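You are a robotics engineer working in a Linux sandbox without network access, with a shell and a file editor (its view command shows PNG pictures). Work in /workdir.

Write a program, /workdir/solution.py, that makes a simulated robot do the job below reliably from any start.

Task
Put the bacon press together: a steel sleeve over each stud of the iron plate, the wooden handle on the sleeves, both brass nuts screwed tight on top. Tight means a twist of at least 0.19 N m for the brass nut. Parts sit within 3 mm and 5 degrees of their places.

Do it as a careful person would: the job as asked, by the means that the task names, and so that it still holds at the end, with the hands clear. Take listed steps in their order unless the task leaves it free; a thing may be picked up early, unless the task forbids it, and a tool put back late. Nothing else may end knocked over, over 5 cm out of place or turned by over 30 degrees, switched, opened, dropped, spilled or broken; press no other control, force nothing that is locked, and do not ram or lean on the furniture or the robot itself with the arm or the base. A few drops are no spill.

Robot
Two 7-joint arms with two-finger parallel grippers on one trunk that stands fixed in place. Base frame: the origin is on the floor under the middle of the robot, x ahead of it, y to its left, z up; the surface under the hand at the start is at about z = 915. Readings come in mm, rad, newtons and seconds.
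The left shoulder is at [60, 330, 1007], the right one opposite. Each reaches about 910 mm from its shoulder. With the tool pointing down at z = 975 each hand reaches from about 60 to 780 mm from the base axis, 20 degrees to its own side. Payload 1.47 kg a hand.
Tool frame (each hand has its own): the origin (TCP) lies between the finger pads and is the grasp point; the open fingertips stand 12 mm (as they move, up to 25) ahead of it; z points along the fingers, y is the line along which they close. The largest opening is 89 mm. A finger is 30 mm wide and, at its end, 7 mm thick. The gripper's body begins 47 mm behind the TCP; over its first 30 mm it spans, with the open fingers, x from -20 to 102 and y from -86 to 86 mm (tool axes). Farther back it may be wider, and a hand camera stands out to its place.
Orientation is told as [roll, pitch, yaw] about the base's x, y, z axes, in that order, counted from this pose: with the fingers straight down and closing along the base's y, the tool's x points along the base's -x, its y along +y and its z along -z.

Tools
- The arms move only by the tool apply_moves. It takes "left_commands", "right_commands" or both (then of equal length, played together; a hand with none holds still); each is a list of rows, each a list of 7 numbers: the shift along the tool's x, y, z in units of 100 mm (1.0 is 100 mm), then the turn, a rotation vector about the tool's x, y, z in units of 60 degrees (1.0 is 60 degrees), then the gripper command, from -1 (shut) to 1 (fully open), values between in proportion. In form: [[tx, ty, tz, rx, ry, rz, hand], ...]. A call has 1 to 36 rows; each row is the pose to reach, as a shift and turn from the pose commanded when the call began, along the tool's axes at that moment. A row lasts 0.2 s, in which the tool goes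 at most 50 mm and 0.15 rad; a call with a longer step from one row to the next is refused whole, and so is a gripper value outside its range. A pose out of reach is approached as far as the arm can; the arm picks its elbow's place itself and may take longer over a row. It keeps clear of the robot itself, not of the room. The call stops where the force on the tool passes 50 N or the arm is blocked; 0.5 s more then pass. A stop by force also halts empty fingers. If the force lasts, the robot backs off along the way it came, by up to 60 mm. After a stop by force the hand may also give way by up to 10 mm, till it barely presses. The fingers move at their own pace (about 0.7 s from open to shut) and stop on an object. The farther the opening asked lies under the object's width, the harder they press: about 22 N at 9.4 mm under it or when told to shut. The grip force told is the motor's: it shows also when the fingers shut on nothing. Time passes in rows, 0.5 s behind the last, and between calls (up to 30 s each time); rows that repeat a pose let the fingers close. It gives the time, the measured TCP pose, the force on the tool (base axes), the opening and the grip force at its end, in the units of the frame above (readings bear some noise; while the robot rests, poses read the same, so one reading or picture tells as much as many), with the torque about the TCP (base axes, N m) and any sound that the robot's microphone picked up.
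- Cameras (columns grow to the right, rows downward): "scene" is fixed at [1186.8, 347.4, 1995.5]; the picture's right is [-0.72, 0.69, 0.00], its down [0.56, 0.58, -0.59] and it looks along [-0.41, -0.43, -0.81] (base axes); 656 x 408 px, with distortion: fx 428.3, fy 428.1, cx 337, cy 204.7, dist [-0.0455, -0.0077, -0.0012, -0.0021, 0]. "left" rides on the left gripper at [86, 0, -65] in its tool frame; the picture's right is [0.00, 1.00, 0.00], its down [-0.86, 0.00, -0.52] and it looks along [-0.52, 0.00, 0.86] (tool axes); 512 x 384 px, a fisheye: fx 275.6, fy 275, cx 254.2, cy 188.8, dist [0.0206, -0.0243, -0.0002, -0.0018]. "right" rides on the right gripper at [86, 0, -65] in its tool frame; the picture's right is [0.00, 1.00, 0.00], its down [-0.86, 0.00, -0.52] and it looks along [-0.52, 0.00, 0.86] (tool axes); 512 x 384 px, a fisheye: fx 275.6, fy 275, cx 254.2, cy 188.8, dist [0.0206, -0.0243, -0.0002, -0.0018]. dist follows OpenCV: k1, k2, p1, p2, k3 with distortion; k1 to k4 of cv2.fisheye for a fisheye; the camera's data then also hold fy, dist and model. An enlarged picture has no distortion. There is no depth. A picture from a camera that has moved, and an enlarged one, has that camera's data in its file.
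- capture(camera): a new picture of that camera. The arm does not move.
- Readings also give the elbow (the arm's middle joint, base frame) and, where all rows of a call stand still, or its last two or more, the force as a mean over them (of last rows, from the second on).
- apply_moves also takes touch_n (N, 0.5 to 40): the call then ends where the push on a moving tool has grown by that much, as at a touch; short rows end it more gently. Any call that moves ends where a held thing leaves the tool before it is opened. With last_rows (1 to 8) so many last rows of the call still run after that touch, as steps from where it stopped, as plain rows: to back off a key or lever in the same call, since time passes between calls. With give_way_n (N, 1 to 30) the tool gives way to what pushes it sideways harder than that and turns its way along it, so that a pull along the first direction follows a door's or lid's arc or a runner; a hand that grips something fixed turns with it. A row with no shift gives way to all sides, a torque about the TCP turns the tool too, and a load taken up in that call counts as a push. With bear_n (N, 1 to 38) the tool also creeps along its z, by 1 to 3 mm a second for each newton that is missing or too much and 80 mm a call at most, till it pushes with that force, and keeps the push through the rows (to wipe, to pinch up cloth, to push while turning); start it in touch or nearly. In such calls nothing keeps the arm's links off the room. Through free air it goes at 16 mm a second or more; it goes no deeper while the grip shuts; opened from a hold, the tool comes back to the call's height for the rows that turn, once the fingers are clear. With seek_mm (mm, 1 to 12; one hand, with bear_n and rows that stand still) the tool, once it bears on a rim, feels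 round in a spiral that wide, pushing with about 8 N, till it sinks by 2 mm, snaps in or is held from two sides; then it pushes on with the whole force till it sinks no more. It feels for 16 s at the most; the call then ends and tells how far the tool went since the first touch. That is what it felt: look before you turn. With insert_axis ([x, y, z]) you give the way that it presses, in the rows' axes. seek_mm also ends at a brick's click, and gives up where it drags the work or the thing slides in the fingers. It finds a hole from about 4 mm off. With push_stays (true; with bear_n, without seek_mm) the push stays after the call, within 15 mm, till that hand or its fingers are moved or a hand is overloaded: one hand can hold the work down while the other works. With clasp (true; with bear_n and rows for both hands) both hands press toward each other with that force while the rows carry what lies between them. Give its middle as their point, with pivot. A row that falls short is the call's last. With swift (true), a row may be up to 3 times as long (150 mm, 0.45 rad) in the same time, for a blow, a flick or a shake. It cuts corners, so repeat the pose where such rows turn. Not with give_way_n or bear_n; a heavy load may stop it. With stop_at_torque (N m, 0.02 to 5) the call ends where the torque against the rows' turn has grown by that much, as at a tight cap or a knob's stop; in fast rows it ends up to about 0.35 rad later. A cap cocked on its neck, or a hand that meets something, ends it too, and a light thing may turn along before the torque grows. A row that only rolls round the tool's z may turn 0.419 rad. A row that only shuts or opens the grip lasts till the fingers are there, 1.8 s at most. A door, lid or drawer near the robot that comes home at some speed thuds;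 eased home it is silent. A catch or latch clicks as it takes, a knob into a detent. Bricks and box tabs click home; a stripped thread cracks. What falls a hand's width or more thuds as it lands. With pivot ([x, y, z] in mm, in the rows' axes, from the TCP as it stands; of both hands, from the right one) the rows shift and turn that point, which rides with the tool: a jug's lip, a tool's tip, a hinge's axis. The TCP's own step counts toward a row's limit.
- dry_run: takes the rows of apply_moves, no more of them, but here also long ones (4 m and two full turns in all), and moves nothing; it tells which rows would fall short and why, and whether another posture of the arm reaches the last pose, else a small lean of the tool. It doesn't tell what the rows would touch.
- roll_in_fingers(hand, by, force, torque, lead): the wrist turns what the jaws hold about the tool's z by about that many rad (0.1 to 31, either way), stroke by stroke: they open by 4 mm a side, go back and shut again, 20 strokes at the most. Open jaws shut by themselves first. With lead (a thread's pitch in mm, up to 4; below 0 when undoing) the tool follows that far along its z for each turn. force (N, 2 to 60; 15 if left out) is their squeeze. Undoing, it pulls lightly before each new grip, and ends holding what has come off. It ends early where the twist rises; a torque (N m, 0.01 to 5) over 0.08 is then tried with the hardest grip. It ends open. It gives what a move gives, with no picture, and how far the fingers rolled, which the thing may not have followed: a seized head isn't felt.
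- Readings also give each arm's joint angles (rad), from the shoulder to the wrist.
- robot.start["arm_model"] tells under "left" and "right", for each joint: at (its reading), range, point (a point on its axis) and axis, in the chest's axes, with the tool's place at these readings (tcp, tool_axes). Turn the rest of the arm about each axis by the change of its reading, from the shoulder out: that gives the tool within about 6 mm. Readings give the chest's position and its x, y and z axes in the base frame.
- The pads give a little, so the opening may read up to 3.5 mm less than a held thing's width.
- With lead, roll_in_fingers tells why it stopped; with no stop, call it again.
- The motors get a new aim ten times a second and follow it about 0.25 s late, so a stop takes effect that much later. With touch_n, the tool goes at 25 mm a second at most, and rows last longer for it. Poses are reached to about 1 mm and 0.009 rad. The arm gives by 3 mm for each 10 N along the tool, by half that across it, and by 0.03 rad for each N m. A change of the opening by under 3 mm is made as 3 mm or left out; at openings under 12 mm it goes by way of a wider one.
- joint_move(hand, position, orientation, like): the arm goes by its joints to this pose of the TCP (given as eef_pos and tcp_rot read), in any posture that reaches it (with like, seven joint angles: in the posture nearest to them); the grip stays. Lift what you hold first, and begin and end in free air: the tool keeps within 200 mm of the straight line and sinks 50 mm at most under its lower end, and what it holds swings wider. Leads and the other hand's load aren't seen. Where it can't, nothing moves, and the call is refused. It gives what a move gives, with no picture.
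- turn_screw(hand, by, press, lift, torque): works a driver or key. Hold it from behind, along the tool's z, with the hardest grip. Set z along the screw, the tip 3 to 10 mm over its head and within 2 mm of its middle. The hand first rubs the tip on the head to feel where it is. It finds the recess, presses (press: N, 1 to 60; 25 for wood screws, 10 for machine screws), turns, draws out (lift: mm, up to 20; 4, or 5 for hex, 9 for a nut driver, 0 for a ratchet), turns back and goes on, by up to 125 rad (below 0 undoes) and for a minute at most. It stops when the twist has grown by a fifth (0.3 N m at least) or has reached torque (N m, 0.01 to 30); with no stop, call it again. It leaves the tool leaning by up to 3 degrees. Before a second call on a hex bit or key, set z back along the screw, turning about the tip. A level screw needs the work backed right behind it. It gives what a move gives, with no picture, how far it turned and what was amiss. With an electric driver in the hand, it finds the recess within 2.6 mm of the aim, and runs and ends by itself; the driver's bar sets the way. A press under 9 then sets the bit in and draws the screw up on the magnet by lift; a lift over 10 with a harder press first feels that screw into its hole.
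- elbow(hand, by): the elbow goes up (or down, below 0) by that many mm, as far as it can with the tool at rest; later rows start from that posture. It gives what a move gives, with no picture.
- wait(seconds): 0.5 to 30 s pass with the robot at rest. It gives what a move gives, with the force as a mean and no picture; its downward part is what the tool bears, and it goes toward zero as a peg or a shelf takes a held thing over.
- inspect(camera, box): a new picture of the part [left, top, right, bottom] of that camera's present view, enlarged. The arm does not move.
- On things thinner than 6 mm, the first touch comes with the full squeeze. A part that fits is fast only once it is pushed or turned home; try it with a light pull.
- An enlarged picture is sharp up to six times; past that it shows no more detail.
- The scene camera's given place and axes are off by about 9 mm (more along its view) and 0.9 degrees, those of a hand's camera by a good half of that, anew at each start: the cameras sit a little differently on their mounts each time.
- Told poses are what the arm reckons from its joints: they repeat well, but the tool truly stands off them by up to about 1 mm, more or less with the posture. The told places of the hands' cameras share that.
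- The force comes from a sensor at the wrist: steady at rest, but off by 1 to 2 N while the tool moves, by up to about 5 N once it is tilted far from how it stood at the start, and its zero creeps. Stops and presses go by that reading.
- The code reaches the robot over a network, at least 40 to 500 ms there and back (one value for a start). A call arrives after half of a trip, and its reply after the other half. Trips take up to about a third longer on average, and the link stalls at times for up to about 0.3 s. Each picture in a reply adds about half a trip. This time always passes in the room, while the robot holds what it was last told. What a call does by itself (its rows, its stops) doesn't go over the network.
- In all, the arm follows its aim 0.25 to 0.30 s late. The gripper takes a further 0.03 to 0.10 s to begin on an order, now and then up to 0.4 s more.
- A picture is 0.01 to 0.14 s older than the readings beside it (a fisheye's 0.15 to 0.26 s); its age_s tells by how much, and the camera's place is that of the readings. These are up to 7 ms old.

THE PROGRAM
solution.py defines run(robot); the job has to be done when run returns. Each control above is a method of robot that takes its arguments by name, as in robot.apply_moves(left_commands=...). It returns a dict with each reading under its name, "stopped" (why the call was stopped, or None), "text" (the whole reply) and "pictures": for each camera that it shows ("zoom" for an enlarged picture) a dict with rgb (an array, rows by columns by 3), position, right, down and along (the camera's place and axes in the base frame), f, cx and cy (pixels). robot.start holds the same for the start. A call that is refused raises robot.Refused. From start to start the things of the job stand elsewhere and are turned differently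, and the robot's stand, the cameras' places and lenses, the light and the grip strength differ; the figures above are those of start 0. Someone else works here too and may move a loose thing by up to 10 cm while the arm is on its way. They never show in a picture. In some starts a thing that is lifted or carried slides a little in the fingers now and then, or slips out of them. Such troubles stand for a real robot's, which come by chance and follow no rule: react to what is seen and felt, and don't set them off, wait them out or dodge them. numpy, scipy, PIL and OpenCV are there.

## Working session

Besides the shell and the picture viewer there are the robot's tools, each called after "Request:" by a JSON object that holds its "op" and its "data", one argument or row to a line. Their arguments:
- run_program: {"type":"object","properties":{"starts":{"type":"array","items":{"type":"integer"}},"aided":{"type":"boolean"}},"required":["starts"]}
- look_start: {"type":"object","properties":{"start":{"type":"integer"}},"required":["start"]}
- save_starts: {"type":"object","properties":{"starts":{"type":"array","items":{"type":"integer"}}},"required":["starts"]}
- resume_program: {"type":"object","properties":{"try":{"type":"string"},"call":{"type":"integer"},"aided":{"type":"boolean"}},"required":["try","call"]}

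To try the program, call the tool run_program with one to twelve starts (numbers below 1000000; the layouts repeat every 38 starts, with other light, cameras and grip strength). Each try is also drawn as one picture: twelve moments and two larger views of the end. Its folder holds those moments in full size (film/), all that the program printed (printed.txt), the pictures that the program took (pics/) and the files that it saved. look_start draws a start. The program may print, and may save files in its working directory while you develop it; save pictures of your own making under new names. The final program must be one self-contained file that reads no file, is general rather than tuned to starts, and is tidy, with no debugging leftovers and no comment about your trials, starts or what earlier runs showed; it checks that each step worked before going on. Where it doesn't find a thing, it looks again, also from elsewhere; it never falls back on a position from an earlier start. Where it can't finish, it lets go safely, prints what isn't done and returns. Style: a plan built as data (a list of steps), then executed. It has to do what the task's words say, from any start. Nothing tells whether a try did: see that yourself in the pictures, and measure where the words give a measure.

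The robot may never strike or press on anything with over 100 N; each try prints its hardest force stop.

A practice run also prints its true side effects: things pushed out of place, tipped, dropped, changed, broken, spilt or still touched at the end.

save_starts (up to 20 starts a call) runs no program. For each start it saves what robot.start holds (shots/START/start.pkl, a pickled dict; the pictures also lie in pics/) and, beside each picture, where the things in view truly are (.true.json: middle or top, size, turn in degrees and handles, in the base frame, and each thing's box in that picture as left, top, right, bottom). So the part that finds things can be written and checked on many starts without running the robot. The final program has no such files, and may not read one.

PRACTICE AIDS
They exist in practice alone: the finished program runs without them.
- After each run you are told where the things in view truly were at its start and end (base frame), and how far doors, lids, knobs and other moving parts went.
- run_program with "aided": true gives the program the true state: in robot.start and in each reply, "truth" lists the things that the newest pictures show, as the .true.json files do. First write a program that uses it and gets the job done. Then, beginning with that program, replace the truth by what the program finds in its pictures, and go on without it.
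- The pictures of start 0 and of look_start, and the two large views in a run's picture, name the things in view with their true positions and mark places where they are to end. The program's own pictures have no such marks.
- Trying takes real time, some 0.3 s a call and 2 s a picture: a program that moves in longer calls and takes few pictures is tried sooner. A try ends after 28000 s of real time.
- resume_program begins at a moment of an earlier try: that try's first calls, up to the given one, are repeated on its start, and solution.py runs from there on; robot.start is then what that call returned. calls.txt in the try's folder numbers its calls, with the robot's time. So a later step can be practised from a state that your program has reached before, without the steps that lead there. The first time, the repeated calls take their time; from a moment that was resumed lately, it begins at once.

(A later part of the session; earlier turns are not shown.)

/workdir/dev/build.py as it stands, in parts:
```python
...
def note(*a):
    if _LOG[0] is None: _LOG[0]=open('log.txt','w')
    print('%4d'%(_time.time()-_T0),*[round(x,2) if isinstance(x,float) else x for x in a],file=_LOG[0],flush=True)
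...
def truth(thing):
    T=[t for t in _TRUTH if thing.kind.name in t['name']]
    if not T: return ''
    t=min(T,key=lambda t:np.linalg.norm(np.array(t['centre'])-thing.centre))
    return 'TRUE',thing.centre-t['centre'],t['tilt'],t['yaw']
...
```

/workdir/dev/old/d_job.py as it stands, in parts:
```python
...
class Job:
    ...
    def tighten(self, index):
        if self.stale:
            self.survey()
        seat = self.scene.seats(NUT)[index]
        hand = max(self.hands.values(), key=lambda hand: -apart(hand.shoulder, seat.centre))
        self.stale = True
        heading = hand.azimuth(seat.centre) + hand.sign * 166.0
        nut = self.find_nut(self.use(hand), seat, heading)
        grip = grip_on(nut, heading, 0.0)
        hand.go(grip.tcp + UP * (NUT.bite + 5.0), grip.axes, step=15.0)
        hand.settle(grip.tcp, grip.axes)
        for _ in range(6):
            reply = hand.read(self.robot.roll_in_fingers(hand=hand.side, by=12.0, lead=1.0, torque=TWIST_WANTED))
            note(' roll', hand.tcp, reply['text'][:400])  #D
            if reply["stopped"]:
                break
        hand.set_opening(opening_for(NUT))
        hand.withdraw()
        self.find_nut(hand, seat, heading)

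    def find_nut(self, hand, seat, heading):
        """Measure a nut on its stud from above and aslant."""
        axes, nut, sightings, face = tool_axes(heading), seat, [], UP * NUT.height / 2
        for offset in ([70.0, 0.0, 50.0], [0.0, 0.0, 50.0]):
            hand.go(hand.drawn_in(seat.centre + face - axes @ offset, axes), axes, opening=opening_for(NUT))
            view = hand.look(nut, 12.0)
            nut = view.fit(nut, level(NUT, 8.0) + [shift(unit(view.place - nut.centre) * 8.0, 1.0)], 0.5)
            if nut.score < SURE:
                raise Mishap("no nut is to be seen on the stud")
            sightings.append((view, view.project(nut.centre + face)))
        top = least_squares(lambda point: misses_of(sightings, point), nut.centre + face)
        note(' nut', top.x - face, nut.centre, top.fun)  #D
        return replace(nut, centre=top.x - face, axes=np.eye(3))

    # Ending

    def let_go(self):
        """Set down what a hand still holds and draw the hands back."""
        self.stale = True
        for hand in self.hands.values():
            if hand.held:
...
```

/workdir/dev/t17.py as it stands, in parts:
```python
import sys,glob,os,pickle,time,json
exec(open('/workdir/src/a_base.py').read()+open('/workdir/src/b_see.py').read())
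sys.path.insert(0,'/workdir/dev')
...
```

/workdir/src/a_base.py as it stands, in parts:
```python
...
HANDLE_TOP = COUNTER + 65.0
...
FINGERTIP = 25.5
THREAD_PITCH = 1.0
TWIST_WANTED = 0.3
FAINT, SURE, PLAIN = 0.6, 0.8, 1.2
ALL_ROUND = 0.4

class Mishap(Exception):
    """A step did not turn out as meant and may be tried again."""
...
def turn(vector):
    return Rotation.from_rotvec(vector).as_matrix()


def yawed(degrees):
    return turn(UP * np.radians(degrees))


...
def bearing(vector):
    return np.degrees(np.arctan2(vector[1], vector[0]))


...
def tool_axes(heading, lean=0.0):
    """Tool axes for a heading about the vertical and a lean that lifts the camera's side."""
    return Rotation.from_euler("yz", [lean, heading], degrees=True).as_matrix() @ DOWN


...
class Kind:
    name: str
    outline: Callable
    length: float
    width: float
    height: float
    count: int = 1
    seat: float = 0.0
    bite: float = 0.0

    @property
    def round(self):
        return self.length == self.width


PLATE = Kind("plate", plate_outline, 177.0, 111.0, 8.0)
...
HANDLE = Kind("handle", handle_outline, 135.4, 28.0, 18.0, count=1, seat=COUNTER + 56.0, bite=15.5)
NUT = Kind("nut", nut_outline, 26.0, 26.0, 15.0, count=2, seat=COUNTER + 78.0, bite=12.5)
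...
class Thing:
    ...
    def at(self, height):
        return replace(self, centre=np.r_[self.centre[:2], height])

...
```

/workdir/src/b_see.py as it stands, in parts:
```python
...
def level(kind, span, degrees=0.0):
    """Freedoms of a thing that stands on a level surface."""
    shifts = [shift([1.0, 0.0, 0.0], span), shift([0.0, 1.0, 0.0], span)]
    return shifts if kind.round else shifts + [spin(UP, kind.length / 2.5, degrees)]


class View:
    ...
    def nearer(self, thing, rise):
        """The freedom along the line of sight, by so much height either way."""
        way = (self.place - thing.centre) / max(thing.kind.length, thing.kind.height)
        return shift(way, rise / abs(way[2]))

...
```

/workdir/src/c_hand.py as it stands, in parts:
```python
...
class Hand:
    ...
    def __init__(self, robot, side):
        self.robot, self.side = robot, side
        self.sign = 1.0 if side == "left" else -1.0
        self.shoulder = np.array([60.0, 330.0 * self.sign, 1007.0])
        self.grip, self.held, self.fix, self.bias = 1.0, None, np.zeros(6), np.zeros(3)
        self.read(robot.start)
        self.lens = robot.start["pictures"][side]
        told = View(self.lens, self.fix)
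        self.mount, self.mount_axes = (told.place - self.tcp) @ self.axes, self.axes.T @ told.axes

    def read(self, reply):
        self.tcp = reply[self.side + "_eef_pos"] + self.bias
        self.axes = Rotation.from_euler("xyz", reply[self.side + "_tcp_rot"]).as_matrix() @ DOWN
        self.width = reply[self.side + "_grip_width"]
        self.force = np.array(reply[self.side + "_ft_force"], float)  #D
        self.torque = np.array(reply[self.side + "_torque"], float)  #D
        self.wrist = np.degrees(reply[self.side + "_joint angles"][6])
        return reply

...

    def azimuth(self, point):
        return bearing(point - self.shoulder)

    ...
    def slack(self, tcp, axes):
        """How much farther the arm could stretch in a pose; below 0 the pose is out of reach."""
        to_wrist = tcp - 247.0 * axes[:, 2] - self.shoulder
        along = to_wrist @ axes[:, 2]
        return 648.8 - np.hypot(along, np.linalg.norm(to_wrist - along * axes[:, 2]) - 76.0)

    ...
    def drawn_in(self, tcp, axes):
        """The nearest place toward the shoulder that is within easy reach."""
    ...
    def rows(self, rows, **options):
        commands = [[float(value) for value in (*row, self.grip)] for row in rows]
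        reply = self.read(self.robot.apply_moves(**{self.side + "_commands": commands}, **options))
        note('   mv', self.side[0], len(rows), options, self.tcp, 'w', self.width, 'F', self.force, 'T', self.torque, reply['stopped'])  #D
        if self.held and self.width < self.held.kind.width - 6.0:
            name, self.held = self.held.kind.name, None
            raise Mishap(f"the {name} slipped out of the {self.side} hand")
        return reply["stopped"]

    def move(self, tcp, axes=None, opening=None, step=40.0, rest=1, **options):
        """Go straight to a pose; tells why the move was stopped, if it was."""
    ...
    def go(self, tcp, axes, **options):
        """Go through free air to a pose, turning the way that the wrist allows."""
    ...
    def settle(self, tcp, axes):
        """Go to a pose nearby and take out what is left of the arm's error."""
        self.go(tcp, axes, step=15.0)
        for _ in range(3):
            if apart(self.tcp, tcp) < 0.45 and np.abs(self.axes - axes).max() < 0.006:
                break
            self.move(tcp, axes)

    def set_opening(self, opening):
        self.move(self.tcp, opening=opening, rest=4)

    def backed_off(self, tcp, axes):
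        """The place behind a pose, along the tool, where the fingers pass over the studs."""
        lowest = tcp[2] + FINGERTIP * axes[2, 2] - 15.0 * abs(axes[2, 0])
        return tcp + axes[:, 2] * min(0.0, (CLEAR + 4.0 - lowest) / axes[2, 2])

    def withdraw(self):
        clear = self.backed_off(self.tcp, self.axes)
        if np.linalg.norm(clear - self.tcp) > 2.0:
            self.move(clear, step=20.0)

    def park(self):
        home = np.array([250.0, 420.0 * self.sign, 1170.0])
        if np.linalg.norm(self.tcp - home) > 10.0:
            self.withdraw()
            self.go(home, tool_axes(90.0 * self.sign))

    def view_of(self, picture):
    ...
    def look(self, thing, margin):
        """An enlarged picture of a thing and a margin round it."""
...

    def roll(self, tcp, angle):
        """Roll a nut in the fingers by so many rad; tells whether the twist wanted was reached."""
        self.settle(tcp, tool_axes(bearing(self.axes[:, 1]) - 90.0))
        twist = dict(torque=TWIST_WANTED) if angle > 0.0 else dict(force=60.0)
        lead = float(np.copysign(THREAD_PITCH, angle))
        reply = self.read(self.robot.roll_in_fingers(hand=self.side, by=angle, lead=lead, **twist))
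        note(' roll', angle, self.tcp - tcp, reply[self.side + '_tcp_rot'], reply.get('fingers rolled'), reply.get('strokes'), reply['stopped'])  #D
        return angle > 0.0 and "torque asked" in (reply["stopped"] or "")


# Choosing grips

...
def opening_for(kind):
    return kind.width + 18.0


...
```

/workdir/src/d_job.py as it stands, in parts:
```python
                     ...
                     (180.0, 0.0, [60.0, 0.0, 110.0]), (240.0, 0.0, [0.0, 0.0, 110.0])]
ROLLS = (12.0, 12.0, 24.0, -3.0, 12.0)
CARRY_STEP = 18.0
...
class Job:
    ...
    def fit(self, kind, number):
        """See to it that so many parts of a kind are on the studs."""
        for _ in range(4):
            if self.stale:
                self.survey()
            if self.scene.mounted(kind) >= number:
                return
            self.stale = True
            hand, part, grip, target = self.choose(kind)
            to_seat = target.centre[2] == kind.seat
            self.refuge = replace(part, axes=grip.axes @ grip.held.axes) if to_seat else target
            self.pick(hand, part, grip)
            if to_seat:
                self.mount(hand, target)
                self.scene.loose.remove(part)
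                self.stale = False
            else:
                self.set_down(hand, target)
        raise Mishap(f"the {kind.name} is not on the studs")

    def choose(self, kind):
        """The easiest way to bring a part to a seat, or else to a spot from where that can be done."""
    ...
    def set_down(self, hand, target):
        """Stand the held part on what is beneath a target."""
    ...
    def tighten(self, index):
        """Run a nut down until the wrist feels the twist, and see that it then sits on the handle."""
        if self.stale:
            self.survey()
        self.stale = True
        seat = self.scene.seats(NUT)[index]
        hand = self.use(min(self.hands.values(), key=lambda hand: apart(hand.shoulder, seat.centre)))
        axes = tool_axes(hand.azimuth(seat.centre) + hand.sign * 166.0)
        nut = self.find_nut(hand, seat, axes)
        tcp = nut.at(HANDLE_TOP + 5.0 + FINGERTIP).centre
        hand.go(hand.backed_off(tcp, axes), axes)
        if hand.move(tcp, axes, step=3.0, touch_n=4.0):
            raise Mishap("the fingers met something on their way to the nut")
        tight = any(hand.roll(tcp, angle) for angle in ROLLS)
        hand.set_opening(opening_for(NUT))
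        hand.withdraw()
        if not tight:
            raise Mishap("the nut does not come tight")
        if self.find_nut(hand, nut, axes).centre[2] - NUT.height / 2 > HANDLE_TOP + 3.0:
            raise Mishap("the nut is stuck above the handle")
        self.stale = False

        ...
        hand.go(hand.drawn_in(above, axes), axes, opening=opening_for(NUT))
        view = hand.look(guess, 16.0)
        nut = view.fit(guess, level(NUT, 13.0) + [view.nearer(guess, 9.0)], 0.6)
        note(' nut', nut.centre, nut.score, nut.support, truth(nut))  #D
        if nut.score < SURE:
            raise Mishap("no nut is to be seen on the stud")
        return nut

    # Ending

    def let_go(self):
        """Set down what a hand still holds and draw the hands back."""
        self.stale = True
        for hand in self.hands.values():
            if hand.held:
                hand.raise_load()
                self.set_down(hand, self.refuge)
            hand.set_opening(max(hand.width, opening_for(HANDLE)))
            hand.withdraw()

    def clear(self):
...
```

```bash
cd /workdir && python - <<'E'
import re
def sub(f,a,b):
    s=open(f).read(); assert s.count(a)==1,(f,a,s.count(a)); open(f,'w').write(s.replace(a,b))
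sub('src/a_base.py','TWIST_WANTED = 0.3\nFAINT, SURE, PLAIN = 0.6, 0.8, 1.2\n','FAINT, SURE = 0.6, 0.8\n')
sub('src/c_hand.py','''        self.grip, self.held, self.fix, self.bias = 1.0, None, np.zeros(6), np.zeros(3)
''','''        self.home = np.array([250.0, 420.0 * self.sign, 1170.0])
        self.posture = [float(angle) for angle in robot.start[side + "_joint angles"]]
        self.grip, self.held, self.fix, self.bias = 1.0, None, np.zeros(6), np.zeros(3)
''')
sub('src/c_hand.py','''        home = np.array([250.0, 420.0 * self.sign, 1170.0])
        if np.linalg.norm(self.tcp - home) > 10.0:
            self.withdraw()
            self.go(home, tool_axes(90.0 * self.sign))
''','''        if np.linalg.norm(self.tcp - self.home) > 10.0:
            self.withdraw()
            self.go(self.home, tool_axes(90.0 * self.sign))

    def unwind(self):
        """Rise and park by the joints, which frees the arm from an awkward posture."""
        self.move(self.drawn_in(np.r_[self.tcp[:2], self.home[2]], self.axes), step=20.0)
        self.read(self.robot.joint_move(hand=self.side, position=self.home.tolist(),
                                        orientation=[0.0, 0.0, self.sign * np.pi / 2], like=self.posture))
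        note('   unwound', self.tcp, self.wrist)  #D
''')
s=open('src/c_hand.py').read()
a=s.index('    def roll(self'); b=s.index('# Choosing grips')
s=s[:a]+'''    def rolling_pose(self, nut, heading):
        """Fingertips round a nut and just above the handle, tipped outward no more than the arm's reach needs."""
        for tip in np.radians(np.arange(7.0)):
            axes = turn(-tip * yawed(self.azimuth(nut.centre))[:, 1]) @ tool_axes(heading)
            tcp = nut.at(HANDLE_TOP + 5.0 + 27.0 * tip).centre - FINGERTIP * axes[:, 2]
            if self.slack(tcp, axes) > 8.0:
                break
        return tcp, axes

    def roll(self, nut, angle, twist):
        """Roll a nut in the fingers by up to so many rad; tells whether the wrist felt the twist in N m."""
        self.settle(*self.rolling_pose(nut, self.heading))
        reply = self.read(self.robot.roll_in_fingers(hand=self.side, by=angle, lead=THREAD_PITCH, torque=twist))
        note(' roll', angle, twist, self.tcp - nut.centre, reply[self.side + '_tcp_rot'], reply.get('fingers rolled'), reply.get('strokes'), reply['stopped'])  #D
        return "torque asked" in (reply["stopped"] or "")


'''+s[b:]
open('src/c_hand.py','w').write(s)
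sub('src/c_hand.py','''    def azimuth(self, point):''','''    @property
    def heading(self):
        return bearing(self.axes[:, 1]) - 90.0

    def azimuth(self, point):''')
sub('src/c_hand.py',"""        self.torque = np.array(reply[self.side + "_torque"], float)  #D
""","""        self.torque = np.array(reply[self.side + "_torque"], float)  #D
        self.squeeze = reply[self.side + "_finger_force"]  #D
""")
sub('src/c_hand.py',"'w', self.width, 'F'","'w', self.width, self.squeeze, 'F'")
sub('src/d_job.py','ROLLS = (12.0, 12.0, 24.0, -3.0, 12.0)','ROLLS = [(12.0, 0.3), (12.0, 0.3), (12.0, 0.3), (6.0, 0.3), (4.0, 0.26), (6.0, 0.26), (12.0, 0.23)]')
s=open('src/d_job.py').read()
a=s.index('        axes = tool_axes(hand.azimuth(seat.centre) + hand.sign * 166.0)'); b=s.index('    # Ending')
s=s[:a]+'''        heading = hand.azimuth(seat.centre) + hand.sign * 166.0
        nut = self.view_nut(hand, seat, heading)
        tcp, axes = hand.rolling_pose(nut, heading)
        hand.go(hand.drawn_in(hand.backed_off(tcp, axes), axes), axes, step=15.0)
        if hand.move(tcp, axes, step=3.0, touch_n=4.0):
            raise Mishap("the fingers met something on their way to the nut")
        for angle, twist in ROLLS:
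            if hand.roll(nut, angle, twist):
                break
            nut = self.measure_nut(hand, nut, 6.0)
        else:
            raise Mishap("the nut does not come tight")
        hand.set_opening(opening_for(NUT))
        hand.withdraw()
        if self.view_nut(hand, nut, heading).centre[2] - NUT.height / 2 > HANDLE_TOP + 3.0:
            raise Mishap("the nut is stuck above the handle")
        self.stale = False

    def view_nut(self, hand, guess, heading):
        """Measure a nut on its stud from nearly straight above."""
        axes = tool_axes(heading)
        hand.go(hand.drawn_in(guess.at(NUT.seat).centre - axes @ [60.0, 0.0, 56.0], axes), axes,
                opening=opening_for(NUT))
        return self.measure_nut(hand, guess, 13.0)

    def measure_nut(self, hand, guess, span):
        view = hand.look(guess, span + 4.0)
        nut = view.fit(guess, level(NUT, span) + [view.nearer(guess, 0.7 * span)], 0.6)
        note(' nut', nut.centre, nut.score, nut.support, truth(nut))  #D
        if nut.score < SURE:
            raise Mishap("no nut is to be seen on the stud")
        return nut

'''+s[b:]
open('src/d_job.py','w').write(s)
sub('src/d_job.py','''            else:
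                self.set_down(hand, target)
''','''            else:
                self.set_down(hand, target)
                hand.unwind()
''')
sub('src/d_job.py','''            hand.set_opening(max(hand.width, opening_for(HANDLE)))
            hand.withdraw()
''','''            if np.linalg.norm(hand.tcp - hand.home) > 10.0:
                hand.set_opening(max(hand.width, opening_for(HANDLE)))
                hand.withdraw()
                hand.unwind()
''')
sub('src/c_hand.py','''        if np.linalg.norm(clear - self.tcp) > 2.0:
            self.move(clear, step=20.0)''','''        if np.linalg.norm(clear - self.tcp) > 2.0:
            self.move(self.drawn_in(clear, self.axes), step=10.0)''')
E
python dev/build.py && python -c "import solution"
```

```text
(no output)
```

Request:
{"op": "run_program", "data": {
  "starts": [0,1,2,6,7,8,13,14,18,19,24,27],
  "aided": true
}}

```text
start 0: the program ran to its end; ended at 746 s after 253 calls; force stops 0; side effects: none; picture: runs/021_start0/film.png
truly, at the start (base frame, mm): cast iron press plate middle [560.0, 4.0, 954.0], turned -75.0 degrees; steel sleeve middle [611.0, -143.0, 933.0], turned -43.0 degrees; steel sleeve middle [552.0, 309.0, 933.0], turned -112.0 degrees; wooden press handle middle [430.0, 188.0, 924.0], turned -55.0 degrees; brass nut middle [422.0, 1.0, 922.0], turned -161.0 degrees; brass nut middle [557.0, -210.0, 922.0], turned 96.0 degrees
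truly, at the end (base frame, mm): cast iron press plate middle [559.0, 4.0, 954.0], turned -76.0 degrees; steel sleeve middle [569.0, -40.0, 944.0], turned -45.0 degrees; steel sleeve middle [547.0, 48.0, 944.0], turned -138.0 degrees; wooden press handle middle [559.0, 5.0, 971.0], turned -76.0 degrees; brass nut middle [548.0, 48.0, 987.0], turned 170.0 degrees; brass nut middle [570.0, -39.0, 987.0], turned 88.0 degrees
put the handle on the sleeves: the handle slipped out of the left hand
screw the first nut tight: no nut is to be seen on the stud
The press is assembled and both nuts are tight.

start 1: the program ran to its end; ended at 631 s after 208 calls; force stops 0; side effects: none; picture: runs/021_start1/film.png
truly, at the start (base frame, mm): cast iron press plate middle [634.0, -55.0, 954.0], turned -83.0 degrees; steel sleeve middle [540.0, 14.0, 933.0], turned -92.0 degrees; steel sleeve middle [454.0, -87.0, 933.0], turned 131.0 degrees; wooden press handle middle [509.0, 136.0, 924.0], turned -54.0 degrees; brass nut middle [494.0, -146.0, 922.0], turned 24.0 degrees; brass nut middle [469.0, -36.0, 922.0], turned -115.0 degrees
truly, at the end (base frame, mm): cast iron press plate middle [634.0, -56.0, 954.0], turned -82.0 degrees; steel sleeve middle [629.0, -12.0, 944.0], turned -95.0 degrees; steel sleeve middle [640.0, -101.0, 944.0], turned 123.0 degrees; wooden press handle middle [635.0, -57.0, 971.0], turned -83.0 degrees; brass nut middle [640.0, -101.0, 987.0], turned -7.0 degrees; brass nut middle [628.0, -11.0, 987.0], turned -151.0 degrees
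The press is assembled and both nuts are tight.

start 2: the program ran to its end; ended at 738 s after 203 calls; force stops 0; side effects: none; picture: runs/021_start2/film.png
truly, at the start (base frame, mm): cast iron press plate middle [503.0, -138.0, 954.0], turned -90.0 degrees; steel sleeve middle [517.0, 47.0, 933.0], turned -175.0 degrees; steel sleeve middle [598.0, 39.0, 933.0], turned -33.0 degrees; wooden press handle middle [409.0, 66.0, 924.0], turned -102.0 degrees; brass nut middle [598.0, -204.0, 922.0], turned -39.0 degrees; brass nut middle [429.0, -277.0, 922.0], turned 94.0 degrees
truly, at the end (base frame, mm): cast iron press plate middle [503.0, -138.0, 954.0], turned -89.0 degrees; steel sleeve middle [502.0, -93.0, 944.0], turned 175.0 degrees; steel sleeve middle [504.0, -183.0, 944.0], turned -36.0 degrees; wooden press handle middle [503.0, -138.0, 971.0], turned -89.0 degrees; brass nut middle [504.0, -183.0, 987.0], turned -58.0 degrees; brass nut middle [503.0, -93.0, 987.0], turned 91.0 degrees
truly, parts that move: cutlery drawer slides from 0 (shut) to 480 (open) mm: 0 at the start, 0 to 0 on the way, 0 at the end
The press is assembled and both nuts are tight.

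start 6: the program ran to its end; ended at 808 s after 264 calls; force stops 0; side effects: none; picture: runs/021_start6/film.png
truly, at the start (base frame, mm): cast iron press plate middle [615.0, 84.0, 954.0], turned -93.0 degrees; steel sleeve middle [473.0, 244.0, 933.0], turned -47.0 degrees; steel sleeve middle [509.0, 171.0, 933.0], turned -162.0 degrees; wooden press handle middle [572.0, 257.0, 924.0], turned -88.0 degrees; brass nut middle [729.0, -59.0, 922.0], turned 78.0 degrees; brass nut middle [452.0, -159.0, 922.0], turned -34.0 degrees
truly, at the end (base frame, mm): cast iron press plate middle [615.0, 84.0, 954.0], turned -93.0 degrees; steel sleeve middle [612.0, 39.0, 944.0], turned -56.0 degrees; steel sleeve middle [617.0, 129.0, 944.0], turned -164.0 degrees; wooden press handle middle [615.0, 84.0, 971.0], turned -93.0 degrees; brass nut middle [617.0, 129.0, 987.0], turned 29.0 degrees; brass nut middle [612.0, 39.0, 987.0], turned -35.0 degrees
put a sleeve over the first stud: the sleeve is no longer where it was
put the handle on the sleeves: the handle is no longer where it was
put the second nut on: the fingers did not close on the nut
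The press is assembled and both nuts are tight.

start 7: the program ran to its end; ended at 708 s after 231 calls; force stops 0; side effects: none; picture: runs/021_start7/film.png
truly, at the start (base frame, mm): cast iron press plate middle [542.0, -48.0, 954.0], turned -116.0 degrees; steel sleeve middle [379.0, -127.0, 933.0], turned -98.0 degrees; steel sleeve middle [516.0, 242.0, 933.0], turned 15.0 degrees; wooden press handle middle [533.0, 137.0, 924.0], turned -81.0 degrees; brass nut middle [378.0, 103.0, 922.0], turned -71.0 degrees; brass nut middle [359.0, -186.0, 922.0], turned -100.0 degrees
truly, at the end (base frame, mm): cast iron press plate middle [543.0, -48.0, 954.0], turned -116.0 degrees; steel sleeve middle [523.0, -88.0, 944.0], turned -104.0 degrees; steel sleeve middle [562.0, -7.0, 944.0], turned -4.0 degrees; wooden press handle middle [543.0, -48.0, 971.0], turned -116.0 degrees; brass nut middle [563.0, -7.0, 987.0], turned -112.0 degrees; brass nut middle [523.0, -88.0, 987.0], turned -107.0 degrees
put the handle on the sleeves: the left arm fell short of a pose
The press is assembled and both nuts are tight.

start 8: the program ran to its end; ended at 855 s after 323 calls; force stops 0; side effects: none; picture: runs/021_start8/film.png
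truly, at the start (base frame, mm): cast iron press plate middle [643.0, -7.0, 954.0], turned -102.0 degrees; steel sleeve middle [701.0, 223.0, 933.0], turned -39.0 degrees; steel sleeve middle [532.0, -26.0, 933.0], turned 92.0 degrees; wooden press handle middle [523.0, 97.0, 924.0], turned -78.0 degrees; brass nut middle [647.0, -206.0, 922.0], turned -113.0 degrees; brass nut middle [567.0, -173.0, 922.0], turned -23.0 degrees
truly, at the end (base frame, mm): cast iron press plate middle [644.0, -7.0, 954.0], turned -102.0 degrees; steel sleeve middle [654.0, 36.0, 944.0], turned -56.0 degrees; steel sleeve middle [634.0, -52.0, 944.0], turned 84.0 degrees; wooden press handle middle [644.0, -8.0, 971.0], turned -102.0 degrees; brass nut middle [653.0, 37.0, 987.0], turned -121.0 degrees; brass nut middle [634.0, -51.0, 987.0], turned -38.0 degrees
put a sleeve over the second stud: the sleeve is no longer where it was
put the first nut on: the nut slipped out of the right hand
The press is assembled and both nuts are tight.

start 13: the program ran to its end; ended at 821 s after 243 calls; force stops 0; side effects: none; picture: runs/021_start13/film.png
truly, at the start (base frame, mm): cast iron press plate middle [527.0, -44.0, 954.0], turned -88.0 degrees; steel sleeve middle [491.0, 266.0, 933.0], turned 167.0 degrees; steel sleeve middle [623.0, 64.0, 933.0], turned -61.0 degrees; wooden press handle middle [495.0, 129.0, 924.0], turned -99.0 degrees; brass nut middle [568.0, 101.0, 922.0], turned -169.0 degrees; brass nut middle [627.0, -201.0, 922.0], turned -57.0 degrees
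truly, at the end (base frame, mm): cast iron press plate middle [525.0, -42.0, 954.0], turned -89.0 degrees; steel sleeve middle [526.0, -87.0, 944.0], turned 133.0 degrees; steel sleeve middle [524.0, 3.0, 944.0], turned -72.0 degrees; wooden press handle middle [525.0, -42.0, 971.0], turned -89.0 degrees; brass nut middle [524.0, 3.0, 987.0], turned 145.0 degrees; brass nut middle [526.0, -87.0, 987.0], turned -70.0 degrees
truly, parts that move: cutlery drawer slides from 0 (shut) to 480 (open) mm: 0 at the start, 0 to 0 on the way, 0 at the end
put the first nut on: the fingers did not close on the nut
The press is assembled and both nuts are tight.

start 14: the program ran to its end; ended at 693 s after 209 calls; force stops 0; side effects: none; picture: runs/021_start14/film.png
truly, at the start (base frame, mm): cast iron press plate middle [604.0, -63.0, 954.0], turned -101.0 degrees; steel sleeve middle [445.0, -62.0, 933.0], turned 49.0 degrees; steel sleeve middle [503.0, -21.0, 933.0], turned 70.0 degrees; wooden press handle middle [512.0, 148.0, 924.0], turned -99.0 degrees; brass nut middle [652.0, 109.0, 922.0], turned -55.0 degrees; brass nut middle [615.0, -209.0, 922.0], turned -172.0 degrees
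truly, at the end (base frame, mm): cast iron press plate middle [604.0, -62.0, 954.0], turned -101.0 degrees; steel sleeve middle [613.0, -18.0, 944.0], turned 44.0 degrees; steel sleeve middle [596.0, -106.0, 944.0], turned 59.0 degrees; wooden press handle middle [605.0, -63.0, 971.0], turned -101.0 degrees; brass nut middle [613.0, -18.0, 987.0], turned -92.0 degrees; brass nut middle [596.0, -106.0, 987.0], turned 173.0 degrees
The press is assembled and both nuts are tight.

start 18: the program ran to its end; ended at 760 s after 256 calls; force stops 0; side effects: none; picture: runs/021_start18/film.png
truly, at the start (base frame, mm): cast iron press plate middle [617.0, -13.0, 954.0], turned -109.0 degrees; steel sleeve middle [597.0, -144.0, 933.0], turned 164.0 degrees; steel sleeve middle [508.0, -60.0, 933.0], turned -75.0 degrees; wooden press handle middle [464.0, 110.0, 924.0], turned -67.0 degrees; brass nut middle [552.0, -209.0, 922.0], turned -160.0 degrees; brass nut middle [618.0, -237.0, 922.0], turned -3.0 degrees
truly, at the end (base frame, mm): cast iron press plate middle [617.0, -13.0, 954.0], turned -109.0 degrees; steel sleeve middle [602.0, -55.0, 944.0], turned 166.0 degrees; steel sleeve middle [632.0, 29.0, 944.0], turned -53.0 degrees; wooden press handle middle [617.0, -13.0, 971.0], turned -109.0 degrees; brass nut middle [603.0, -56.0, 987.0], turned -171.0 degrees; brass nut middle [632.0, 29.0, 987.0], turned -12.0 degrees
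put the first nut on: the nut is no longer where it was
screw the first nut tight: the left arm fell short of a pose
The press is assembled and both nuts are tight.

start 19: the program ran to its end; ended at 809 s after 268 calls; force stops 0; side effects: none; picture: runs/021_start19/film.png
truly, at the start (base frame, mm): cast iron press plate middle [545.0, -149.0, 954.0], turned -96.0 degrees; steel sleeve middle [585.0, 7.0, 933.0], turned -63.0 degrees; steel sleeve middle [592.0, 147.0, 933.0], turned 135.0 degrees; wooden press handle middle [438.0, 42.0, 924.0], turned -61.0 degrees; brass nut middle [539.0, -283.0, 922.0], turned -171.0 degrees; brass nut middle [444.0, -382.0, 922.0], turned 177.0 degrees
truly, at the end (base frame, mm): cast iron press plate middle [545.0, -145.0, 954.0], turned -96.0 degrees; steel sleeve middle [550.0, -100.0, 944.0], turned -72.0 degrees; steel sleeve middle [541.0, -190.0, 944.0], turned 119.0 degrees; wooden press handle middle [546.0, -145.0, 971.0], turned -96.0 degrees; brass nut middle [540.0, -190.0, 987.0], turned -173.0 degrees; brass nut middle [549.0, -101.0, 987.0], turned -175.0 degrees
put a sleeve over the first stud: the sleeve is not to be seen at its seat
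put a sleeve over the second stud: the sleeve is no longer where it was
The press is assembled and both nuts are tight.

start 24: the program ran to its end; ended at 681 s after 227 calls; force stops 0; side effects: none; picture: runs/021_start24/film.png
truly, at the start (base frame, mm): cast iron press plate middle [645.0, -103.0, 954.0], turned -99.0 degrees; steel sleeve middle [671.0, 65.0, 933.0], turned 166.0 degrees; steel sleeve middle [429.0, -89.0, 933.0], turned 12.0 degrees; wooden press handle middle [558.0, 133.0, 924.0], turned -75.0 degrees; brass nut middle [687.0, -236.0, 922.0], turned -45.0 degrees; brass nut middle [532.0, -216.0, 922.0], turned 107.0 degrees
truly, at the end (base frame, mm): cast iron press plate middle [646.0, -105.0, 954.0], turned -99.0 degrees; steel sleeve middle [653.0, -60.0, 944.0], turned 161.0 degrees; steel sleeve middle [639.0, -149.0, 944.0], turned -7.0 degrees; wooden press handle middle [647.0, -104.0, 971.0], turned -99.0 degrees; brass nut middle [653.0, -60.0, 987.0], turned -16.0 degrees; brass nut middle [639.0, -149.0, 987.0], turned 79.0 degrees
The press is assembled and both nuts are tight.

start 27: the program ran to its end; ended at 727 s after 238 calls; force stops 0; side effects: none; picture: runs/021_start27/film.png
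truly, at the start (base frame, mm): cast iron press plate middle [446.0, 23.0, 954.0], turned -93.0 degrees; steel sleeve middle [555.0, 77.0, 933.0], turned -86.0 degrees; steel sleeve middle [573.0, 249.0, 933.0], turned 75.0 degrees; wooden press handle middle [386.0, 229.0, 924.0], turned -113.0 degrees; brass nut middle [528.0, -129.0, 922.0], turned -48.0 degrees; brass nut middle [397.0, -238.0, 922.0], turned 123.0 degrees
truly, at the end (base frame, mm): cast iron press plate middle [446.0, 23.0, 954.0], turned -94.0 degrees; steel sleeve middle [448.0, 67.0, 944.0], turned -95.0 degrees; steel sleeve middle [442.0, -22.0, 944.0], turned 35.0 degrees; wooden press handle middle [445.0, 23.0, 971.0], turned -94.0 degrees; brass nut middle [442.0, -22.0, 987.0], turned -55.0 degrees; brass nut middle [449.0, 68.0, 987.0], turned 129.0 degrees
put the handle on the sleeves: the fingers did not close on the handle
The press is assembled and both nuts are tight.
```

```bash
cd /workdir; for n in 0 6 7 8 13 18 19 27; do echo "=========== $n"; grep -v 'specks\|found' runs/021_start$n/log.txt | grep -B7 -A0 'PRINT [ps]' | cut -c1-230; done
```

```text
=========== 0
 470    mv l 6 {} [ 431.27  187.86 1036.3 ] w 46.0 0.0 F [-0.2  0.2  0.1] T [-0.04 -0.03  0.  ] None
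 472  hover [430.65 187.07 923.89] 2.14 1.83 ('TRUE', array([ 0.65, -0.93, -0.11]), 0, -55.0)
 474    mv l 4 {} [429.97 186.46 967.  ] w 46.0 0.1 F [-0.3  0.3  0.2] T [-0.07 -0.05  0.01] None
 477    mv l 11 {'touch_n': 4.0} [430.77 187.26 942.5 ] w 46.0 0.1 F [-0.2  0.6  0.1] T [-0.1  -0.04  0.01] None
 481    mv l 5 {} [430.77 187.26 942.6 ] w 28.0 22.7 F [-0.3  0.4  0.3] T [-0.09 -0.05  0.01] None
 483  gripped [ 0.24 -0.26 -0.  ] 1.63 1.1 in hand [ 0.29 -0.15 18.62]
 486    mv l 7 {} [ 430.07  186.86 1018.9 ] w 0.0 17.0 F [-0.3  0.3  0. ] T [-0.06 -0.03 -0.01] stopped in row 6 (left hand): the held thing left the tool; the commanded pose is now the measured one
 486 PRINT put the handle on the sleeves: the handle slipped out of the left hand
--
 698    mv l 12 {} [ 507.37   85.56 1048.6 ] w 43.2 0.0 F [-0.5  0.4  0.2] T [-0.07 -0.08  0.  ] None
 700  nut [ 550.15   44.45 1000.04] 0.96 0.56 ('TRUE', array([ 2.15, -2.55,  7.04]), 0, -168.0)
 702    mv l 6 {} [ 549.47   44.56 1035.5 ] w 43.2 0.0 F [-0.3  0.5  0.1] T [-0.09 -0.06  0.  ] None
 706    mv l 10 {'touch_n': 4.0} [ 550.27   44.56 1011.2 ] w 43.2 0.1 F [-0.4  0.6  0.1] T [-0.1  -0.06  0.  ] None
 707    mv l 2 {} [ 550.37   44.16 1010.  ] w 43.2 0.2 F [-0.3  0.4  0. ] T [-0.06 -0.05  0.  ] None
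 774  roll 12.0 0.3 [-1.28  2.11  7.86] [0.01, 0.021, 2.941] 12.01 6 None
 777  nut [546.45  52.05 994.5 ] 0.21 -0.06 ('TRUE', array([-1.55,  4.05,  3.5 ]), 0, -136.0)
 777 PRINT screw the first nut tight: no nut is to be seen on the stud
=========== 6
 266    mv l 13 {} [ 569.61  168.69 1167.6 ] w 0.0 23.0 F [ 0.2  0.  -0.2] T [ 0.    0.04 -0.01] None
 273 survey [('plate', array([612.86,  83.94, 919.  ]), 1.78, True), ('handle', array([587.3 , 282.77, 901.77]), 1.08, True), ('nut', array([ 450.04, -157.58,  922.5 ]), 2.41, True), ('sleeve', array([498.59, 172.43, 945.07]), 1.6
 273 == put a sleeve over the first stud
 273 choose sleeve cost 0.3 left [498.59 172.43 945.07] hd -210 lean 0.0 -> [614.84 128.89 944.  ] 147
 277    mv l 10 {} [ 534.51  171.79 1101.2 ] w 35.9 0.1 F [ 0.6  0.2 -0.1] T [-0.02  0.09 -0.01] None
 281    mv l 11 {} [ 498.41  170.59 1035.4 ] w 35.9 0.0 F [ 0.1  0.1 -0.1] T [-0.02  0.02 -0.01] None
 284  hover [514.95 166.14 952.47] 0.56 -0.05 ('TRUE', array([ 5.95, -4.86, 19.47]), 0, -162.0)
 284 PRINT put a sleeve over the first stud: the sleeve is no longer where it was
--
 507    mv l 5 {} [610.81  40.59 966.7 ] w 35.9 0.0 F [ 0.3  0.1 -0.5] T [-0.02  0.05 -0.01] None
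 510    mv l 8 {} [ 610.21   41.29 1035.1 ] w 35.9 0.1 F [ 0.4  0.1 -0.6] T [-0.01  0.06 -0.01] None
 512  confirm [0.31 0.56 0.  ] 1.62 0.67 ('TRUE', array([-0.9 ,  1.46,  0.  ]), 0, -56.0)
 512 == put the handle on the sleeves
 512 choose handle cost 0.7 left [587.23 282.65 901.78] hd -267 lean 0.0 -> [612.83  83.51 971.  ] 87
 516    mv l 9 {} [ 587.41  282.69 1035.2 ] w 46.0 0.1 F [ 0.2  0.1 -0.2] T [-0.02  0.02 -0.01] None
 518  hover [596.07 277.82 889.72] 0.68 -0.15 ('TRUE', array([ 24.07,  20.82, -34.28]), 0, -88.0)
 518 PRINT put the handle on the sleeves: the handle is no longer where it was
--
 699    mv l 2 {} [ 610.41   40.29 1035.2 ] w 43.7 0.1 F [ 0.5 -0.6 -0.8] T [ 0.09  0.07 -0.01] None
 703    mv l 15 {} [ 251.41  420.89 1172.  ] w 43.2 0.1 F [ 0.5 -0.6 -0.8] T [0.08 0.07 0.  ] None
 708    mv r 16 {} [ 694.28  -77.46 1038.8 ] w 43.7 0.0 F [-0.1 -0.4  0.3] T [ 0.07 -0.04  0.01] None
 710  hover [730.35 -58.48 932.47] 1.13 0.59 ('TRUE', array([ 1.35,  0.52, 10.47]), 0, 78.0)
 712    mv r 4 {} [720.78 -64.96 977.  ] w 43.7 0.0 F [ 0.1 -0.3  0.4] T [ 0.08 -0.01  0.02] None
 714    mv r 10 {'touch_n': 4.0} [725.48 -61.26 955.7 ] w 43.7 0.0 F [ 0.2 -0.5 -0.1] T [0.1  0.   0.03] None
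 717    mv r 5 {} [725.18 -60.76 955.5 ] w 0.0 21.3 F [ 0.3 -0.2 -0.1] T [0.06 0.01 0.01] None
 717 PRINT put the second nut on: the fingers did not close on the nut
=========== 7
 404    mv l 9 {} [ 522.22    7.57 1032.9 ] w 28.1 28.0 F [-0.2  0.2 -0.3] T [-0.03 -0.02  0.01] None
 407  stud [0.48 0.46 0.  ] 1.57 0.99
 409  stud [0.43 0.68 0.  ] 1.55 0.84
 409  spacing 89.82
 411  hold [0.04 0.   0.  ] 1.57 1.62
 414    mv l 5 {} [ 539.82  -40.53 1026.6 ] w 28.1 27.0 F [ 0.   0.1 -0.5] T [-0.01  0.    0.01] None
 415    mv l 2 {} [ 538.92  -41.23 1025.8 ] w 28.1 27.9 F [ 0.   0.  -0.5] T [0.   0.01 0.01] None
 415 PRINT put the handle on the sleeves: the left arm fell short of a pose
=========== 8
 408    mv r 9 {} [ 622.01  -60.   1037.1 ] w 36.0 0.1 F [ 0.7 -0.2 -0.6] T [0.04 0.1  0.01] None
 410  confirm [ 0.74 -0.85  0.  ] 1.15 0.36 ('TRUE', array([-0.24,  0.71,  0.  ]), 0, 85.0)
 410 == put a sleeve over the second stud
 410 choose sleeve cost 15.9 left [536.04 298.07 938.58] hd -180 lean -28.0 -> [430.   0. 933.] 150
 415    mv r 15 {} [ 249.91 -420.4  1170.5 ] w 36.0 0.0 F [ 0.5 -0.3 -0.3] T [0.03 0.09 0.  ] None
 418    mv l 14 {} [ 589.47  297.63 1039.1 ] w 36.0 0.1 F [ 0.3 -0.4  0. ] T [ 0.07  0.05 -0.04] None
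 421  hover [535.55 308.49 943.78] 0.77 -0.15 ('TRUE', array([-165.45,   85.49,   10.78]), 0, -39.0)
 421 PRINT put a sleeve over the second stud: the sleeve is no longer where it was
--
 833    mv r 8 {} [ 552.71 -183.2  1037.6 ] w 42.8 0.0 F [ 0.  0. -1.] T [ 0.03 -0.04  0.  ] None
 834  hover [ 566.81 -171.99  921.66] 2.29 1.89 ('TRUE', array([-0.19,  1.01, -0.34]), 0, -23.0)
 836    mv r 4 {} [ 561.21 -174.5   965.2 ] w 42.8 0.1 F [ 0.5 -0.2 -0.9] T [0.07 0.04 0.  ] None
 838    mv r 10 {'touch_n': 4.0} [ 565.61 -173.2   945.2 ] w 42.8 0.0 F [ 0.3  0.  -1.1] T [0.04 0.02 0.  ] None
 841    mv r 5 {} [ 565.61 -173.    945.3 ] w 25.6 27.8 F [ 0.1 -0.3 -1.1] T [0.07 0.   0.  ] None
 843  gripped [ 0.52 -0.65  0.09] 1.87 1.42 in hand [-1.62 -1.13 22.91]
 846    mv r 7 {} [ 565.31 -173.7  1010.8 ] w 0.0 22.7 F [ 0.4 -0.1 -0.8] T [0.04 0.05 0.01] stopped in row 5 (right hand): the held thing left the tool; the commanded pose is now the measured one
 846 PRINT put the first nut on: the nut slipped out of the right hand
=========== 13
 515 == put the first nut on
 516 choose nut cost 0.3 left [566.46  99.43 922.5 ] hd -195 lean 0.0 -> [525.46  -1.74 993.  ] 152
 520    mv l 11 {} [ 565.86  100.23 1035.8 ] w 42.9 0.0 F [ 0.   0.1 -0.2] T [-0.01  0.    0.  ] None
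 522  hover [567.13 102.26 922.37] 1.76 0.94 ('TRUE', array([-0.87,  1.26,  0.37]), 0, -169.0)
 525    mv l 4 {} [567.06 101.33 963.  ] w 42.9 0.2 F [-0.2  0.  -0.1] T [ 0.   -0.02  0.  ] None
 529    mv l 10 {'touch_n': 4.0} [567.36 103.03 942.9 ] w 42.9 0.0 F [-0.4  0.  -0.2] T [-0.01 -0.05  0.01] None
 532    mv l 5 {} [567.36 103.03 942.8 ] w 0.0 22.4 F [-0.3  0.1 -0.1] T [-0.01 -0.05  0.01] None
 532 PRINT put the first nut on: the fingers did not close on the nut
=========== 18
 519    mv r 5 {} [616.42 -16.78 989.2 ] w 46.0 0.0 F [ 0.3  0.3 -0.1] T [-0.03  0.06  0.01] None
 521    mv r 6 {} [ 613.82  -23.98 1037.7 ] w 46.0 0.0 F [ 0.5  0.2 -0.1] T [-0.01  0.08  0.02] None
 523  confirm [-0.35  0.66  0.  ] 1.48 0.82 ('TRUE', array([ 0.16, -0.44,  0.  ]), 0, -109.0)
 523 == put the first nut on
 523 choose nut cost 0.4 right [ 548.48 -205.94  944.39] hd -180 lean 0.0 -> [602.53 -57.67 993.  ] -169
 527    mv r 11 {} [ 548.12 -206.48 1036.7 ] w 42.8 0.1 F [0.6 0.1 0.1] T [0.   0.1  0.01] None
 529  hover [ 565.   -207.84  951.88] 0.23 -0.07 ('TRUE', array([13.  ,  1.16, 29.88]), 0, -160.0)
 529 PRINT put the first nut on: the nut is no longer where it was
--
 738 == screw the first nut tight
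 740    mv r 2 {} [ 626.92   25.62 1037.7 ] w 44.3 0.1 F [ 0.2  0.4 -0.3] T [-0.05  0.04  0.  ] None
 745    mv r 16 {} [ 251.42 -420.28 1172.2 ] w 44.3 0.1 F [ 0.3  0.4 -0.1] T [-0.04  0.05  0.01] None
 748    mv l 14 {} [ 589.59   66.4  1048.5 ] w 43.3 0.2 F [-0.3  0.1 -0.4] T [-0.02 -0.05 -0.02] None
 749  nut [630.69  30.73 992.96] 1.5 1.0 ('TRUE', array([-1.31,  1.73, -0.04]), 0, 14.0)
 752    mv l 5 {} [ 620.09   40.1  1037.7 ] w 43.7 0.2 F [ 0.2  0.5 -0.3] T [-0.07  0.05 -0.02] None
 753    mv l 2 {} [ 620.19   40.1  1038.1 ] w 43.7 0.1 F [ 0.2  0.3 -0.4] T [-0.06  0.03 -0.01] None
 753 PRINT screw the first nut tight: the left arm fell short of a pose
=========== 19
 377    mv r 3 {'bear_n': 6.0, 'seek_mm': 2.5, 'insert_axis': [0.002999995500002025, -0.006999911333754266, 0.9999710002136659]} [550.03 -99.48 967.  ] w 18.0 27.6 F [-3.5 -2.6  5.6] T [-0.12  0.11  0.  ] None
 377  SOUGHT [ -0.66   4.77 -67.26]
 381    mv r 4 {'touch_n': 5.0} [550.23 -99.38 967.  ] w 18.0 28.4 F [-5.1 -3.5  8.2] T [-0.05  0.13  0.01] None
 381  seat depth [-0.46  4.87 -1.26]
 384    mv r 5 {} [550.13 -99.48 967.  ] w 36.0 0.0 F [ 0.2 -0.1  0. ] T [ 0.    0.01 -0.01] None
 387    mv r 8 {} [ 550.73  -97.28 1030.9 ] w 36.0 0.1 F [ 0.2  0.  -0.4] T [-0.01  0.01 -0.01] None
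 389  confirm [-0.7  3.5  0. ] 0.19 -0.22 ('TRUE', array([-0.64, -1.33,  0.  ]), 0, -72.0)
 389 PRINT put a sleeve over the first stud: the sleeve is not to be seen at its seat
--
 454    mv r 14 {} [ 390.33 -190.18 1189.4 ] w 0.0 21.8 F [ 0.2 -0.2 -0.1] T [ 0.02  0.02 -0.01] None
 472 survey [('plate', array([ 541.2 , -146.77,  919.  ]), 2.3, True), ('handle', array([435.44,  41.15, 924.  ]), 2.02, True), ('nut', array([ 444.06, -381.54,  922.5 ]), 2.05, True), ('nut', array([ 539.64, -282.28,  922.5 ]), 2
 472 == put a sleeve over the second stud
 472 choose sleeve cost 13.8 left [368.2  167.73 955.01] hd -177 lean -28.0 -> [400. -30. 933.] 150
 478    mv r 14 {} [ 249.73 -419.88 1169.8 ] w 0.0 21.0 F [ 0.4 -0.1 -0.1] T [ 0.01  0.03 -0.01] None
 483    mv l 14 {} [ 414.18  170.86 1038.9 ] w 36.0 0.1 F [ 0.   0.5 -0.8] T [-0.07  0.07  0.03] None
 486  hover [372.58 179.92 964.71] 0.36 -0.01 ('TRUE', array([-219.42,   32.92,   31.71]), 0, 135.0)
 486 PRINT put a sleeve over the second stud: the sleeve is no longer where it was
=========== 27
 429 == put the handle on the sleeves
 429 choose handle cost 1.0 left [386.79 227.67 924.  ] hd 67 lean 0.0 -> [447.22  20.64 971.  ] 86
 433    mv l 12 {} [ 387.11  228.32 1035.  ] w 46.0 0.1 F [0.4 0.  0. ] T [0.02 0.06 0.  ] None
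 436  hover [387.06 227.77 922.73] 2.08 1.74 ('TRUE', array([ 1.06, -1.23, -1.27]), 0, -113.0)
 439    mv l 4 {} [386.61 226.92 966.3 ] w 46.0 0.0 F [0.7 0.3 0. ] T [-0.02  0.13 -0.01] None
 443    mv l 11 {'touch_n': 4.0} [386.71 227.02 942.8 ] w 46.0 0.0 F [0.4 0.2 0.1] T [-0.03  0.06  0.  ] None
 446    mv l 5 {} [386.71 227.02 942.9 ] w 0.0 22.2 F [0.4 0.2 0.1] T [-0.02  0.05  0.  ] None
 446 PRINT put the handle on the sleeves: the fingers did not close on the handle
```

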